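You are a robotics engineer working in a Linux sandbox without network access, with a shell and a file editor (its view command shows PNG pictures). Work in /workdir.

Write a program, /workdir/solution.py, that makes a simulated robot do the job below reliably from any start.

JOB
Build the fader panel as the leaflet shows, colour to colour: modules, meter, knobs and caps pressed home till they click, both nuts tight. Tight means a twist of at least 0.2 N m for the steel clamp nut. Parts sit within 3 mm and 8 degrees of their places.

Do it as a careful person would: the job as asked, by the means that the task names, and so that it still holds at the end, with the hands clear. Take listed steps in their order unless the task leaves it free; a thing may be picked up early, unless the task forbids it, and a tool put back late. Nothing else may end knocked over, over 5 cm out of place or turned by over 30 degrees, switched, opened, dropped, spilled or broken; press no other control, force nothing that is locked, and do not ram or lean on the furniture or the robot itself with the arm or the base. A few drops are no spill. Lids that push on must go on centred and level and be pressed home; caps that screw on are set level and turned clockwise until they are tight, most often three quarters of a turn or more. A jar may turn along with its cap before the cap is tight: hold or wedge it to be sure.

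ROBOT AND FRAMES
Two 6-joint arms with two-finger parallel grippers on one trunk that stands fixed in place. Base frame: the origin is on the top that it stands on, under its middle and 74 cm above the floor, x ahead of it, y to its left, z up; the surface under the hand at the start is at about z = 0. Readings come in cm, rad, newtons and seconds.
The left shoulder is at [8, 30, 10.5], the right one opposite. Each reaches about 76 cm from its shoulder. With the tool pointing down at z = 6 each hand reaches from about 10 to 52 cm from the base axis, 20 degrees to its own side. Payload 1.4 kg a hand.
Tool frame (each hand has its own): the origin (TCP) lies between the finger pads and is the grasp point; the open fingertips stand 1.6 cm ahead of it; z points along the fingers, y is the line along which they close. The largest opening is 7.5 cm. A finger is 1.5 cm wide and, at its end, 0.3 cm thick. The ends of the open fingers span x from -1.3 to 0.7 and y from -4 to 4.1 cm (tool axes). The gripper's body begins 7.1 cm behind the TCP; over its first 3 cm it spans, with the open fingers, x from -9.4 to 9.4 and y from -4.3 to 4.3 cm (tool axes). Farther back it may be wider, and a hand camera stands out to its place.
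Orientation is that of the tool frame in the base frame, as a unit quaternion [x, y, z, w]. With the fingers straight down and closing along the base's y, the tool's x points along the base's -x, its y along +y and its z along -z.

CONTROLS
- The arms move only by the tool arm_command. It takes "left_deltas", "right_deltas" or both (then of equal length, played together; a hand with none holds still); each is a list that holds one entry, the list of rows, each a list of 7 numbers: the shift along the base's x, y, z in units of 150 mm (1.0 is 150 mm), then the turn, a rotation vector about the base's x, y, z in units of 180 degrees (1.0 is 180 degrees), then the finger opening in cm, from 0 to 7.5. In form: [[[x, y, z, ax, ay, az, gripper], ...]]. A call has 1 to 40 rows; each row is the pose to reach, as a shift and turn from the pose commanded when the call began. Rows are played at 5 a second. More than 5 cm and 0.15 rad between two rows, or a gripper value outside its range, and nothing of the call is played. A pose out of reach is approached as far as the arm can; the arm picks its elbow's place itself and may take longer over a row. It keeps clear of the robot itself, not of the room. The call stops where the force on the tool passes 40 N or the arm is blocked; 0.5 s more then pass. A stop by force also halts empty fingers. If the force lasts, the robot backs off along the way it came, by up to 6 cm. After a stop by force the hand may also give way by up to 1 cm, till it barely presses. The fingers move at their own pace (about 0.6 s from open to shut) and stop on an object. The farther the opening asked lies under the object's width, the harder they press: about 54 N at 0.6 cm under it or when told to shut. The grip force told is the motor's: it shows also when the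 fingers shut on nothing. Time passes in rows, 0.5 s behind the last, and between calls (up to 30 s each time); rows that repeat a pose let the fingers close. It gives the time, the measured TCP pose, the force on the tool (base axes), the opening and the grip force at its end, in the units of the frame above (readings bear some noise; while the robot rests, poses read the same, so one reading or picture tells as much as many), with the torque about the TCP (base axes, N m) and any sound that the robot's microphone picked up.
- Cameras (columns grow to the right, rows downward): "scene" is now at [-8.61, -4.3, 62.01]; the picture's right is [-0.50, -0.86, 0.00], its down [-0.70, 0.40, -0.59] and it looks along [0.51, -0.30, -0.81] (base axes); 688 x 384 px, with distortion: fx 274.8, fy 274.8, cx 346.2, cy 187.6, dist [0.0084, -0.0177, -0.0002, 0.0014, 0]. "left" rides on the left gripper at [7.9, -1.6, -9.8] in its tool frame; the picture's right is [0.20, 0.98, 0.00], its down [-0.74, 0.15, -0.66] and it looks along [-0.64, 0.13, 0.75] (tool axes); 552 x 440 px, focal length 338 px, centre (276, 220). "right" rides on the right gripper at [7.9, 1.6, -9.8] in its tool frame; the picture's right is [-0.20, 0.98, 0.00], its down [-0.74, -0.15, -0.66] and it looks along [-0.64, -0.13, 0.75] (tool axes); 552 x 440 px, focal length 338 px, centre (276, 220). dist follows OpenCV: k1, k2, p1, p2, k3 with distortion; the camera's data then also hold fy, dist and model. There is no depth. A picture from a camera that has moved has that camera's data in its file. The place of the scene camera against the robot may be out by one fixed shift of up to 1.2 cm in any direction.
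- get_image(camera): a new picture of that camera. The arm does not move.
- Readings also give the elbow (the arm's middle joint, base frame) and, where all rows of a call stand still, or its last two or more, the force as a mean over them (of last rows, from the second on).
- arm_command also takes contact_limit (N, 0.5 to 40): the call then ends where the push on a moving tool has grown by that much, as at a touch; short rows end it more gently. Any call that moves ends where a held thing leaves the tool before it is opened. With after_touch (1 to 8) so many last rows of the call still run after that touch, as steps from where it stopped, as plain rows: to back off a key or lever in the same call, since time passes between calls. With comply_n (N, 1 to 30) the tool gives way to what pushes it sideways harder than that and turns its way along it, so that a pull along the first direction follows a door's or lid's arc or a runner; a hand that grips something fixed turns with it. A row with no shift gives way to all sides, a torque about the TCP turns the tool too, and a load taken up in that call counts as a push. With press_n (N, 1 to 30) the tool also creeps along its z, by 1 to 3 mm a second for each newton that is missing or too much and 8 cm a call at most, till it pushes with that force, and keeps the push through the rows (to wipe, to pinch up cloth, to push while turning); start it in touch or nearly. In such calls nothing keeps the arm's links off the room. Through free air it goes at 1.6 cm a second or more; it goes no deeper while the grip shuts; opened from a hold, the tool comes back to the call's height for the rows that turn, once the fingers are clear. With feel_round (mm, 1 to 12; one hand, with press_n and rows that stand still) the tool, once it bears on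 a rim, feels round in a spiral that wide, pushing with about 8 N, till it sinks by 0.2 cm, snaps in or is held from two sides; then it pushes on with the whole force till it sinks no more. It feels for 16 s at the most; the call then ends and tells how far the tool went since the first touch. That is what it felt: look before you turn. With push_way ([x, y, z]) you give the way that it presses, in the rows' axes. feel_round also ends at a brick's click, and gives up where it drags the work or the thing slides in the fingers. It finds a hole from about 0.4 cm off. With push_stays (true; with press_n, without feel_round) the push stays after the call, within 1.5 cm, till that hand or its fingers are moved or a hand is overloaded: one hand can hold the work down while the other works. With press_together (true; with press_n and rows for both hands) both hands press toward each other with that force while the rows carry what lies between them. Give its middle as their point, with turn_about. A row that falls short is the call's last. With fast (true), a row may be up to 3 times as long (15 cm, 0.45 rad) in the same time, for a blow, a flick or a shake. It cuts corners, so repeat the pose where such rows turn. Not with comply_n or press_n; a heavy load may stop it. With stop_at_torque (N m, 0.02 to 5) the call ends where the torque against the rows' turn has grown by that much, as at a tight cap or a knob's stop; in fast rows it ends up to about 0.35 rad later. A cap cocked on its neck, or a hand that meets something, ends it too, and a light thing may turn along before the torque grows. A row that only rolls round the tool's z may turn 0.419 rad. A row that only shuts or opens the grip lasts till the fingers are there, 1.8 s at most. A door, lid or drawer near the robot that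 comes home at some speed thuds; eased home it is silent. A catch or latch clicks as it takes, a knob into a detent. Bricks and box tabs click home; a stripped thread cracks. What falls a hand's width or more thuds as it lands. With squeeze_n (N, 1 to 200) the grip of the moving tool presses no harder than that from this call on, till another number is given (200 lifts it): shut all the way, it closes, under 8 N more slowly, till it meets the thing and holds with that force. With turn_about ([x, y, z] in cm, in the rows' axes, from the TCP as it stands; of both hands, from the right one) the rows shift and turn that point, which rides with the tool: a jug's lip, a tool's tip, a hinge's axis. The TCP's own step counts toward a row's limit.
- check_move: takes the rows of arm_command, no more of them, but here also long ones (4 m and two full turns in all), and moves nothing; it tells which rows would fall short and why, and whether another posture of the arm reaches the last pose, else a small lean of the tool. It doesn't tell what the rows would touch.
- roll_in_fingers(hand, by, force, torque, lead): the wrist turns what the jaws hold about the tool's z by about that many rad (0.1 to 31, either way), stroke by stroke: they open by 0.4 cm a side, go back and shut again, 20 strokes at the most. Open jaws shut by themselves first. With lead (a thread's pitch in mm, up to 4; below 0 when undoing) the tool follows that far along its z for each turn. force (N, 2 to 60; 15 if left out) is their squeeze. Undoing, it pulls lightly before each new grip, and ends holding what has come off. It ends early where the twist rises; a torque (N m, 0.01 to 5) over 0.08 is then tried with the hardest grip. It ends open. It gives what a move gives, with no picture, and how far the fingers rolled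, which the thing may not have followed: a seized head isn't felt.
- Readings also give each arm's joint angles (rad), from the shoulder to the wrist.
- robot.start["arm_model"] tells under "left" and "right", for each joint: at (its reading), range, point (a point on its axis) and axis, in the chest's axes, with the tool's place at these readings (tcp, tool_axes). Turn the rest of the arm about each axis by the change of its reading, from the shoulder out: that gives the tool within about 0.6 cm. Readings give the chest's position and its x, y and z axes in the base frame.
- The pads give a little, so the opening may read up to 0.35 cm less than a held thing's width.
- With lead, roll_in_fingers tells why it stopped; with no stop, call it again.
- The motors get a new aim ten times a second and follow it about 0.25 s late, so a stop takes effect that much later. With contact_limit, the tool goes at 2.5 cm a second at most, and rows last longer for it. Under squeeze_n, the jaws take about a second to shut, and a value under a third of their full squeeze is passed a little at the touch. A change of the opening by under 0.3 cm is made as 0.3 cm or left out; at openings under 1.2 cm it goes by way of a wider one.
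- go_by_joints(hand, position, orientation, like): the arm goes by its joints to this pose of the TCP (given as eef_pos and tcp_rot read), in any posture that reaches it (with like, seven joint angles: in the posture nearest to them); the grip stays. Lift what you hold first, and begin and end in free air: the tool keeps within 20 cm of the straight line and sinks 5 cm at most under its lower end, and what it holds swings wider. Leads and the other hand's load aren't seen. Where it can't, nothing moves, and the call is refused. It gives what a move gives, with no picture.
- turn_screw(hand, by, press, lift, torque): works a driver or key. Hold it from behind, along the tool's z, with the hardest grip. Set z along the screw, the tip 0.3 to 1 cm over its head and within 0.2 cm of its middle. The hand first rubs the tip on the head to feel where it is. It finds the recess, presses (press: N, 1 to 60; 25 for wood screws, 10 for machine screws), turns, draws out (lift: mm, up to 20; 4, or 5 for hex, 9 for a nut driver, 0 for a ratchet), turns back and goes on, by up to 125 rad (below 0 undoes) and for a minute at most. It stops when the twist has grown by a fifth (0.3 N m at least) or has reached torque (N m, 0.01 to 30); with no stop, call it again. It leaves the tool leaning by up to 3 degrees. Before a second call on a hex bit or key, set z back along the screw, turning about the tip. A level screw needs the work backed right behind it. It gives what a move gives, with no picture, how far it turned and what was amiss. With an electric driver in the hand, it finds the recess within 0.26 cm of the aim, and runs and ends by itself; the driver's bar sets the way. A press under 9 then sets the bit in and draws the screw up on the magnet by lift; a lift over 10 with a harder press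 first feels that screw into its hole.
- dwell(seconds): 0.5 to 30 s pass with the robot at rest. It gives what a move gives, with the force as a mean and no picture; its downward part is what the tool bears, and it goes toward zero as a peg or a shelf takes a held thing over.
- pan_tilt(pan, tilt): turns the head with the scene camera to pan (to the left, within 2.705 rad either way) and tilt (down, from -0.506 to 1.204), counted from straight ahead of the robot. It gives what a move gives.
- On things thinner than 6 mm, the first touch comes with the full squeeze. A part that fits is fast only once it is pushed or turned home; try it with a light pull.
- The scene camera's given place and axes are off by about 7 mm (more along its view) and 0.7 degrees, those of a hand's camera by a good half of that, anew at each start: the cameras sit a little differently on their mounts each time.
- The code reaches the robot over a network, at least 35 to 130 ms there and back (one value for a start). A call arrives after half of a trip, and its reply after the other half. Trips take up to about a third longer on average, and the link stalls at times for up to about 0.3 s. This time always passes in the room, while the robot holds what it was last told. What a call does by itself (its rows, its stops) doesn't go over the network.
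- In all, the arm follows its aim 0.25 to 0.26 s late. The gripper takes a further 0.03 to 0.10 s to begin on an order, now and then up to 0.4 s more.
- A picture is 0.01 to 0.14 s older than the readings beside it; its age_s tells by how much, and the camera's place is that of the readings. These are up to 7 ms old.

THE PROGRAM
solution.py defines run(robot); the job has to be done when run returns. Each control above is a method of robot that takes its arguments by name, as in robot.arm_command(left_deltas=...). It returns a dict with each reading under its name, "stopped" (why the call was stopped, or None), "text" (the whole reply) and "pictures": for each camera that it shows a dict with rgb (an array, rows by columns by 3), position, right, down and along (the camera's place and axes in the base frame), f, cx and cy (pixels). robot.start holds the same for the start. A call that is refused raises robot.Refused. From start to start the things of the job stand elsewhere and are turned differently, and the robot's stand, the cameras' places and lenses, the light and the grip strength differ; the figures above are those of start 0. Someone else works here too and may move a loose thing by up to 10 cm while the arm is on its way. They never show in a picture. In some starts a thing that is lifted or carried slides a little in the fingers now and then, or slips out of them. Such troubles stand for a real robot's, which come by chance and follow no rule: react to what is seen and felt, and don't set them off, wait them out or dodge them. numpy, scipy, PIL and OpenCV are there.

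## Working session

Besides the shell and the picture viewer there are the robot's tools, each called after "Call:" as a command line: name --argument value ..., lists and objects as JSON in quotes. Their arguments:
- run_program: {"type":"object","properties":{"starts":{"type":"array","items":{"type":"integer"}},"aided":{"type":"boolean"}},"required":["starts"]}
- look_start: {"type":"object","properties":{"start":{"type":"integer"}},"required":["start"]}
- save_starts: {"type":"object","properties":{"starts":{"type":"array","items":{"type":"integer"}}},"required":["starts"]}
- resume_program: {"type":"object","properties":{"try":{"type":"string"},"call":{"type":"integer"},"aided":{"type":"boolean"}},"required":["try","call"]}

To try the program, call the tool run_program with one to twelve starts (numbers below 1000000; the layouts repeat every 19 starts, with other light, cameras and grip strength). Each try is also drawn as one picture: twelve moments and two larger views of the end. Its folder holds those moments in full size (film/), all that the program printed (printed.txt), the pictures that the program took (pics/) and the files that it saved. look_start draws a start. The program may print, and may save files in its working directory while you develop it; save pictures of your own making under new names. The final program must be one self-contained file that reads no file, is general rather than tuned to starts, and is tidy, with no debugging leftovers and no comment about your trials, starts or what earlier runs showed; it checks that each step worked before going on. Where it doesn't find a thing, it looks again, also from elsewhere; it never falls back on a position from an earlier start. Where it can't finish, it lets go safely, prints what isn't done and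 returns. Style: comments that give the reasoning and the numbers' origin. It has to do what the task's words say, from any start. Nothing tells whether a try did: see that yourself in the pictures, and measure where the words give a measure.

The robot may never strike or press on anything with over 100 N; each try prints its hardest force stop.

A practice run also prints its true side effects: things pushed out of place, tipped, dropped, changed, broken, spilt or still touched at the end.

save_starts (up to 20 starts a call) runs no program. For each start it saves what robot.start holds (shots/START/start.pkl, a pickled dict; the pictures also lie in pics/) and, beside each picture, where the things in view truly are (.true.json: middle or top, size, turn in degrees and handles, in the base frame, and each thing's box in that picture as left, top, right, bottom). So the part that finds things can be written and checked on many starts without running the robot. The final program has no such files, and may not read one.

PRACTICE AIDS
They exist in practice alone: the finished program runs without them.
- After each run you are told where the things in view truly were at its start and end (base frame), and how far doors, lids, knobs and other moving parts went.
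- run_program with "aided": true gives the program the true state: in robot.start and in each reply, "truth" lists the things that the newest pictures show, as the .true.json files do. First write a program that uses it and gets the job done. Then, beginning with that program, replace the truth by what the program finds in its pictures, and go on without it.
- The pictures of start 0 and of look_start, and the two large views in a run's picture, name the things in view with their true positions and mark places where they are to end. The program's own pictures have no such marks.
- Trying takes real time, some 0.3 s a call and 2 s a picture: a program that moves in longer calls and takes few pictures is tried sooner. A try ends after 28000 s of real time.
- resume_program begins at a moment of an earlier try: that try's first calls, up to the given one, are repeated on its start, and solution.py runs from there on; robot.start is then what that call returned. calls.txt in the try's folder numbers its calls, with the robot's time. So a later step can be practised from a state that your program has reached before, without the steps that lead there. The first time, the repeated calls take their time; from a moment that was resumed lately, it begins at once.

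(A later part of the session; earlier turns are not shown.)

Call:
run_program --starts '[23,24,26,30,31,32,33,34]'

```text
start 23: the program ran to its end; ended at 1897 s after 1520 calls; force stops 0; side effects: none; picture: runs/037_start23/film.png
truly, at the start (base frame, cm): module clamp bar middle [46.5, -8.5, 2.3], turned -90.0 degrees; red channel module middle [30.5, -29.4, 3.1], turned 93.0 degrees; red gain knob middle [13.9, -23.8, 0.9], turned 28.0 degrees; red fader cap middle [13.0, 16.6, 0.7], turned 77.0 degrees; red square keycap middle [51.4, 15.1, 1.0], turned -77.0 degrees; yellow channel module middle [29.5, -39.5, 3.1], turned -90.0 degrees; yellow gain knob middle [47.9, 19.9, 1.9], turned -8.0 degrees; yellow fader cap middle [41.5, -35.2, 1.7], turned -80.0 degrees; yellow square keycap middle [48.0, -37.7, 1.6], turned 107.0 degrees; blue channel module middle [29.5, 16.5, 3.1], turned -90.0 degrees; blue fader cap middle [46.5, -42.0, 1.7], turned 86.0 degrees; blue square keycap middle [30.1, 38.5, 0.6], turned 12.0 degrees; green channel module middle [29.5, 8.5, 3.1], turned -90.0 degrees; green gain knob middle [50.2, 25.8, 1.9], turned 106.0 degrees; green fader cap middle [41.9, -48.8, 1.7], turned -43.0 degrees; green square keycap middle [16.8, 7.3, 1.0], turned 4.0 degrees
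truly, at the end (base frame, cm): module clamp bar middle [38.3, -8.4, 5.2], turned 90.0 degrees; red channel module middle [30.0, -2.1, 4.1], turned -90.0 degrees; red gain knob middle [35.3, -2.1, 5.8], turned 87.0 degrees; red fader cap middle [27.4, -2.1, 5.6], turned 89.0 degrees; red square keycap middle [23.3, -2.1, 5.5], turned -180.0 degrees; yellow channel module middle [30.0, -6.3, 4.1], turned -90.0 degrees; yellow gain knob middle [35.3, -6.3, 5.8], turned 158.0 degrees; yellow fader cap middle [27.4, -6.3, 5.6], turned -90.0 degrees; yellow square keycap middle [23.3, -6.3, 5.5], turned -90.0 degrees; blue channel module middle [30.0, -10.5, 4.1], turned -90.0 degrees; blue gain knob middle [35.3, -10.5, 5.8], turned -83.0 degrees; blue fader cap middle [27.4, -10.5, 5.6], turned 91.0 degrees; blue square keycap middle [23.3, -10.6, 5.5], turned 179.0 degrees; green channel module middle [30.0, -14.7, 4.1], turned -90.0 degrees; green gain knob middle [35.3, -14.7, 5.8], turned 70.0 degrees; green fader cap middle [27.4, -14.7, 5.6], turned -90.0 degrees
UNDONE []

start 24: the program ran to its end; ended at 4040 s after 2135 calls; force stops 0; side effects: none; picture: runs/037_start24/film.png
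truly, at the start (base frame, cm): module clamp bar middle [46.5, -3.5, 2.3], turned -90.0 degrees; red channel module middle [29.5, -26.5, 3.1], turned -90.0 degrees; red gain knob middle [14.9, -23.2, 0.9], turned 130.0 degrees; red fader cap middle [13.0, 10.6, 0.7], turned -169.0 degrees; red square keycap middle [43.5, 39.8, 0.6], turned -150.0 degrees; yellow channel module middle [34.4, -39.7, 3.1], turned -22.0 degrees; yellow gain knob middle [40.6, 15.5, 1.9], turned -87.0 degrees; yellow fader cap middle [42.9, -13.5, 1.7], turned -160.0 degrees; yellow square keycap middle [42.2, -47.7, 1.0], turned -111.0 degrees; blue channel module middle [29.5, 21.5, 3.1], turned -90.0 degrees; blue gain knob middle [14.4, -19.4, 0.9], turned -130.0 degrees; blue fader cap middle [46.9, -30.8, 1.7], turned 34.0 degrees; blue square keycap middle [40.6, 21.8, 1.6], turned -75.0 degrees; green channel module middle [29.5, 13.5, 3.1], turned -90.0 degrees; green gain knob middle [41.6, 35.2, 0.9], turned -103.0 degrees; green fader cap middle [52.4, -45.6, 0.7], turned -151.0 degrees
truly, at the end (base frame, cm): module clamp bar middle [38.3, -3.4, 5.2], turned -90.0 degrees; red channel module middle [30.0, 2.8, 4.1], turned -90.0 degrees; red gain knob middle [14.9, -23.2, 0.9], turned 130.0 degrees; red fader cap middle [13.0, 10.6, 0.7], turned -169.0 degrees; red square keycap middle [43.5, 39.8, 0.6], turned -150.0 degrees; yellow channel module middle [30.0, -1.4, 4.1], turned -90.0 degrees; yellow gain knob middle [40.6, 15.5, 1.9], turned -87.0 degrees; yellow fader cap middle [42.9, -13.5, 1.7], turned -160.0 degrees; yellow square keycap middle [42.2, -47.7, 1.0], turned -111.0 degrees; blue channel module middle [30.0, -5.6, 4.1], turned -90.0 degrees;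 blue gain knob middle [14.4, -19.4, 0.9], turned -130.0 degrees; blue fader cap middle [46.9, -30.8, 1.7], turned 34.0 degrees; blue square keycap middle [40.6, 21.8, 1.6], turned -74.0 degrees; green channel module middle [30.0, -9.8, 4.1], turned -90.0 degrees; green gain knob middle [41.6, 35.2, 0.9], turned -103.0 degrees; green fader cap middle [52.4, -45.6, 0.7], turned -151.0 degrees
STOPPED the leaflet's next step can't be begun
UNDONE ['nut', 'red knob', 'yellow knob', 'blue knob', 'green knob', 'red fader cap', 'yellow fader cap', 'blue fader cap', 'green fader cap', 'red keycap', 'yellow keycap', 'blue keycap', 'green keycap', 'tightening the nuts']

start 26: the program ran to its end; ended at 2075 s after 1547 calls; force stops 0; side effects: none; picture: runs/037_start26/film.png
truly, at the start (base frame, cm): module clamp bar middle [46.5, -13.5, 2.3], turned -90.0 degrees; red channel module middle [29.5, -36.5, 3.1], turned -90.0 degrees; red gain knob middle [26.7, -49.4, 1.9], turned -58.0 degrees; red fader cap middle [13.7, 6.2, 0.7], turned 135.0 degrees; red square keycap middle [32.8, 31.5, 0.6], turned 17.0 degrees; yellow channel module middle [29.5, -44.5, 3.1], turned -90.0 degrees; yellow gain knob middle [50.3, 7.1, 1.9], turned 75.0 degrees; yellow fader cap middle [36.2, -52.8, 1.7], turned -39.0 degrees; yellow square keycap middle [46.7, -51.1, 1.6], turned -25.0 degrees; blue channel module middle [29.5, 11.5, 3.1], turned -90.0 degrees; blue gain knob middle [16.9, -33.8, 0.8], turned -91.0 degrees; blue fader cap middle [51.5, -48.8, 1.2], turned 114.0 degrees; blue square keycap middle [45.8, 24.5, 1.0], turned 80.0 degrees; green channel module middle [29.5, 3.5, 3.1], turned -90.0 degrees; green gain knob middle [45.4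, 27.6, 0.9], turned -10.0 degrees; green fader cap middle [45.7, -56.4, 1.7], turned -135.0 degrees
truly, at the end (base frame, cm): module clamp bar middle [38.4, -13.5, 5.2], turned -90.0 degrees; red channel module middle [30.0, -7.2, 4.1], turned -90.0 degrees; red gain knob middle [35.3, -7.2, 5.8], turned -58.0 degrees; red fader cap middle [27.4, -7.2, 5.6], turned 89.0 degrees; red square keycap middle [23.3, -7.2, 5.5], turned 1.0 degrees; yellow channel module middle [30.0, -11.4, 4.1], turned -90.0 degrees; yellow gain knob middle [35.3, -11.4, 5.8], turned 89.0 degrees; yellow fader cap middle [27.4, -11.4, 5.6], turned -92.0 degrees; yellow square keycap middle [23.3, -11.4, 5.5], turned 92.0 degrees; blue channel module middle [30.0, -15.6, 4.1], turned -90.0 degrees; blue gain knob middle [35.3, -15.6, 5.8], turned 115.0 degrees; blue fader cap middle [27.4, -15.6, 5.6], turned 90.0 degrees; blue square keycap middle [23.3, -15.6, 5.5], turned 178.0 degrees; green channel module middle [30.0, -19.8, 4.1], turned -90.0 degrees; green gain knob middle [35.3, -19.8, 5.8], turned -136.0 degrees; green fader cap middle [27.4, -19.8, 5.6], turned -90.0 degrees
UNDONE []

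start 30: the program ran to its end; ended at 1988 s after 1465 calls; force stops 0; side effects: none; picture: runs/037_start30/film.png
truly, at the start (base frame, cm): module clamp bar middle [46.5, 6.5, 2.3], turned -90.0 degrees; red channel module middle [29.5, -16.5, 3.1], turned -90.0 degrees; red gain knob middle [20.0, -31.7, 1.9], turned 125.0 degrees; red fader cap middle [17.1, 31.0, 0.7], turned 114.0 degrees; red square keycap middle [46.7, 24.1, 1.6], turned 83.0 degrees; yellow channel module middle [29.5, -24.5, 3.1], turned -90.0 degrees; yellow gain knob middle [46.4, 46.3, 0.9], turned 169.0 degrees; yellow fader cap middle [49.5, -31.0, 1.7], turned 80.0 degrees; yellow square keycap middle [42.1, -18.0, 1.6], turned -21.0 degrees; blue channel module middle [29.5, 31.5, 3.1], turned -90.0 degrees; blue gain knob middle [16.7, -14.4, 0.9], turned -31.0 degrees; blue fader cap middle [40.8, -36.2, 1.7], turned -146.0 degrees; blue square keycap middle [50.1, 36.8, 1.6], turned 156.0 degrees; green channel module middle [29.5, 23.5, 3.1], turned -90.0 degrees; green gain knob middle [51.4, 30.5, 0.8], turned -99.0 degrees; green fader cap middle [32.3, -35.1, 1.7], turned 118.0 degrees
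truly, at the end (base frame, cm): module clamp bar middle [38.4, 6.5, 5.2], turned -90.0 degrees; red channel module middle [30.0, 12.8, 4.1], turned -90.0 degrees; red gain knob middle [35.3, 12.8, 5.8], turned -10.0 degrees; red fader cap middle [27.4, 12.8, 5.6], turned 89.0 degrees; red square keycap middle [23.3, 12.8, 5.5], turned 1.0 degrees; yellow channel module middle [30.0, 8.6, 4.1], turned -90.0 degrees; yellow gain knob middle [35.3, 8.6, 5.8], turned 169.0 degrees; yellow fader cap middle [27.4, 8.6, 5.6], turned 90.0 degrees; yellow square keycap middle [23.3, 8.6, 5.5], turned -1.0 degrees; blue channel module middle [30.0, 4.4, 4.1], turned -90.0 degrees; blue gain knob middle [35.3, 4.4, 5.8], turned -30.0 degrees; blue fader cap middle [27.4, 4.4, 5.6], turned -90.0 degrees; blue square keycap middle [23.3, 4.4, 5.5], turned -1.0 degrees; green channel module middle [30.0, 0.2, 4.1], turned -90.0 degrees; green gain knob middle [35.3, 0.2, 5.8], turned -72.0 degrees; green fader cap middle [27.4, 0.2, 5.6], turned 90.0 degrees
UNDONE []

start 31: the program ran to its end; ended at 1494 s after 1098 calls; force stops 1, the hardest at 40 N; side effects: none; picture: runs/037_start31/film.png
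truly, at the start (base frame, cm): module clamp bar middle [46.5, -23.5, 2.3], turned -90.0 degrees; red channel module middle [29.5, -46.5, 3.1], turned -90.0 degrees; red gain knob middle [16.1, -48.7, 0.9], turned 82.0 degrees; red fader cap middle [5.7, -10.4, 0.7], turned -46.0 degrees; red square keycap middle [39.3, 21.0, 0.6], turned -148.0 degrees; yellow channel module middle [35.0, -57.1, 3.1], turned 93.0 degrees; yellow gain knob middle [43.8, 11.6, 1.9], turned -97.0 degrees; yellow fader cap middle [41.9, -65.1, 1.7], turned 158.0 degrees; yellow square keycap middle [38.3, -65.8, 1.6], turned -36.0 degrees; blue channel module middle [29.5, 1.5, 3.1], turned -90.0 degrees; blue gain knob middle [27.8, -50.9, 1.9], turned -75.0 degrees; blue fader cap middle [49.9, -54.3, 1.7], turned 80.0 degrees; blue square keycap middle [39.1, 6.3, 1.6], turned 43.0 degrees; green channel module middle [29.5, -6.5, 3.1], turned -90.0 degrees; green gain knob middle [47.4, 1.1, 1.9], turned 0.0 degrees; green square keycap middle [10.5, 3.1, 0.6], turned -112.0 degrees
truly, at the end (base frame, cm): module clamp bar middle [38.3, -23.4, 5.2], turned 90.0 degrees; red channel module middle [30.0, -17.2, 4.1], turned -90.0 degrees; red gain knob middle [35.3, -17.2, 5.8], turned 83.0 degrees; red fader cap middle [27.4, -17.2, 5.6], turned -90.0 degrees; red square keycap middle [23.3, -17.2, 5.5], turned 1.0 degrees; yellow channel module middle [30.0, -21.4, 4.1], turned -90.0 degrees; yellow gain knob middle [35.3, -21.4, 5.8], turned 166.0 degrees; yellow fader cap middle [27.4, -21.4, 5.6], turned 89.0 degrees; yellow square keycap middle [23.3, -21.4, 5.5], turned -1.0 degrees; blue channel module middle [30.0, -25.6, 4.1], turned -90.0 degrees; blue gain knob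 middle [35.3, -25.6, 5.8], turned -73.0 degrees; blue fader cap middle [27.4, -25.6, 5.6], turned 90.0 degrees; blue square keycap middle [23.3, -25.6, 5.5], turned 90.0 degrees; green channel module middle [30.0, -29.8, 4.1], turned -90.0 degrees; green gain knob middle [35.3, -29.8, 5.8], turned 106.0 degrees; green fader cap middle [27.4, -29.8, 5.6], turned -90.0 degrees
UNDONE []

start 32: the program ran to its end; ended at 1925 s after 1369 calls; force stops 0; side effects: none; picture: runs/037_start32/film.png
truly, at the start (base frame, cm): module clamp bar middle [46.5, -13.5, 2.3], turned -90.0 degrees; red channel module middle [29.5, -36.5, 3.1], turned -90.0 degrees; red gain knob middle [16.7, -57.3, 0.9], turned -19.0 degrees; red fader cap middle [9.4, 15.9, 0.7], turned 71.0 degrees; red square keycap middle [47.8, 13.4, 1.6], turned 8.0 degrees; yellow channel module middle [29.5, -44.5, 3.1], turned -90.0 degrees; yellow gain knob middle [41.1, 17.3, 1.9], turned -171.0 degrees; yellow fader cap middle [38.2, -58.3, 0.7], turned -74.0 degrees; yellow square keycap middle [51.5, -48.1, 1.0], turned 3.0 degrees; blue channel module middle [29.5, 11.5, 3.1], turned -90.0 degrees; blue fader cap middle [47.5, -45.6, 1.7], turned -92.0 degrees; blue square keycap middle [34.7, 25.0, 1.0], turned 163.0 degrees; green channel module middle [29.5, 3.5, 3.1], turned -90.0 degrees; green gain knob middle [43.5, 8.6, 1.9], turned -21.0 degrees; green fader cap middle [47.0, -52.6, 1.7], turned -94.0 degrees; green square keycap middle [8.8, 9.0, 0.6], turned 58.0 degrees
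truly, at the end (base frame, cm): module clamp bar middle [38.4, -13.4, 5.2], turned -90.0 degrees; red channel module middle [30.0, -7.2, 4.1], turned -90.0 degrees; red gain knob middle [35.3, -7.2, 5.8], turned -19.0 degrees; red fader cap middle [27.4, -7.2, 5.6], turned -90.0 degrees; red square keycap middle [23.3, -7.2, 5.5], turned -91.0 degrees; yellow channel module middle [30.0, -11.4, 4.1], turned -90.0 degrees; yellow gain knob middle [35.3, -11.4, 5.8], turned 129.0 degrees; yellow fader cap middle [27.4, -11.4, 5.6], turned 90.0 degrees; yellow square keycap middle [23.3, -11.4, 5.5], turned 1.0 degrees; blue channel module middle [30.0, -15.6, 4.1], turned -90.0 degrees; blue gain knob middle [35.3, -15.6, 5.8], turned 158.0 degrees; blue fader cap middle [27.4, -15.6, 5.6], turned -90.0 degrees; blue square keycap middle [23.3, -15.6, 5.5], turned 90.0 degrees; green channel module middle [30.0, -19.8, 4.1], turned -90.0 degrees; green gain knob middle [35.3, -19.8, 5.8], turned -21.0 degrees; green fader cap middle [27.4, -19.8, 5.6], turned -90.0 degrees
UNDONE []

start 33: the program ran to its end; ended at 1588 s after 1196 calls; force stops 0; side effects: none; picture: runs/037_start33/film.png
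truly, at the start (base frame, cm): module clamp bar middle [46.5, -13.5, 2.3], turned -90.0 degrees; red channel module middle [29.5, -36.5, 3.1], turned -90.0 degrees; red fader cap middle [7.3, 10.9, 0.7], turned -165.0 degrees; red square keycap middle [39.5, 22.9, 1.6], turned 164.0 degrees; yellow channel module middle [29.5, -44.5, 3.1], turned -90.0 degrees; yellow gain knob middle [47.3, 8.8, 1.9], turned 48.0 degrees; yellow fader cap middle [43.6, -48.4, 1.7], turned 149.0 degrees; yellow square keycap middle [46.6, -55.3, 1.6], turned -163.0 degrees; blue channel module middle [29.5, 11.5, 3.1], turned -90.0 degrees; blue gain knob middle [18.9, -51.5, 1.9], turned 44.0 degrees; blue fader cap middle [47.3, -43.1, 1.7], turned 121.0 degrees; blue square keycap middle [52.2, 8.3, 1.0], turned 85.0 degrees; green channel module middle [29.5, 3.5, 3.1], turned -90.0 degrees; green gain knob middle [45.3, 17.9, 1.9], turned -179.0 degrees; green square keycap middle [17.7, 14.8, 1.1], turned 125.0 degrees; needle meter middle [45.7, -30.5, 2.8], turned -90.0 degrees
truly, at the end (base frame, cm): module clamp bar middle [38.4, -13.5, 5.2], turned -90.0 degrees; red channel module middle [30.0, -7.2, 4.1], turned -90.0 degrees; red gain knob middle [35.3, -7.2, 5.8], turned -75.0 degrees; red fader cap middle [27.4, -7.2, 5.6], turned -91.0 degrees; red square keycap middle [23.3, -7.2, 5.5], turned -180.0 degrees; yellow channel module middle [30.0, -11.4, 4.1], turned -90.0 degrees; yellow gain knob middle [35.3, -11.4, 5.8], turned -13.0 degrees; yellow fader cap middle [27.4, -11.4, 5.6], turned -90.0 degrees; yellow square keycap middle [23.3, -11.4, 5.5], turned -89.0 degrees; blue channel module middle [30.0, -15.6, 4.1], turned -90.0 degrees; blue gain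 knob middle [35.3, -15.6, 5.8], turned 46.0 degrees; blue fader cap middle [27.4, -15.6, 5.6], turned 90.0 degrees; blue square keycap middle [23.3, -15.6, 5.5], turned -90.0 degrees; green channel module middle [30.0, -19.8, 4.1], turned -90.0 degrees; green gain knob middle [35.3, -19.8, 5.8], turned 87.0 degrees; green fader cap middle [27.4, -19.8, 5.6], turned -91.0 degrees
UNDONE []

start 34: the program ran to its end; ended at 1663 s after 1317 calls; force stops 0; side effects: none; picture: runs/037_start34/film.png
truly, at the start (base frame, cm): module clamp bar middle [46.5, -13.5, 2.3], turned -90.0 degrees; red channel module middle [29.5, -36.5, 3.1], turned -90.0 degrees; red fader cap middle [12.3, 17.2, 0.7], turned 114.0 degrees; red square keycap middle [36.0, 19.7, 1.6], turned 94.0 degrees; yellow channel module middle [29.5, -44.5, 3.1], turned -90.0 degrees; yellow gain knob middle [39.9, 23.2, 1.9], turned 3.0 degrees; yellow fader cap middle [52.2, -51.5, 0.7], turned 28.0 degrees; yellow square keycap middle [49.4, -47.2, 1.6], turned 166.0 degrees; blue channel module middle [29.5, 11.5, 3.1], turned -90.0 degrees; blue gain knob middle [13.6, -52.4, 0.9], turned 53.0 degrees; blue fader cap middle [39.4, -57.3, 1.3], turned -24.0 degrees; blue square keycap middle [34.9, 32.2, 0.6], turned 150.0 degrees; green channel module middle [29.5, 3.5, 3.1], turned -90.0 degrees; green gain knob middle [46.7, 16.4, 1.9], turned -42.0 degrees; green fader cap middle [47.7, -53.8, 1.7], turned -4.0 degrees; green square keycap middle [17.5, 6.9, 1.0], turned -175.0 degrees
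truly, at the end (base frame, cm): module clamp bar middle [38.3, -13.5, 5.2], turned 90.0 degrees; red channel module middle [30.0, -7.2, 4.1], turned -90.0 degrees; red gain knob middle [35.3, -7.2, 5.8], turned 85.0 degrees; red fader cap middle [27.4, -7.2, 5.6], turned 89.0 degrees; red square keycap middle [23.3, -7.2, 5.5], turned 89.0 degrees; yellow channel module middle [30.0, -11.4, 4.1], turned -90.0 degrees; yellow gain knob middle [35.3, -11.4, 5.8], turned 32.0 degrees; yellow fader cap middle [27.4, -11.4, 5.6], turned -89.0 degrees; yellow square keycap middle [23.3, -11.4, 5.5], turned 179.0 degrees; blue channel module middle [30.0, -15.6, 4.1], turned -90.0 degrees; blue gain knob middle [35.3, -15.6, 5.8], turned 55.0 degrees; blue fader cap middle [27.4, -15.6, 5.6], turned -90.0 degrees; blue square keycap middle [23.3, -15.6, 5.5], turned -89.0 degrees; green channel module middle [30.0, -19.8, 4.1], turned -90.0 degrees; green gain knob middle [35.3, -19.8, 5.8], turned -176.0 degrees; green fader cap middle [27.4, -19.8, 5.6], turned -89.0 degrees
UNDONE []
```

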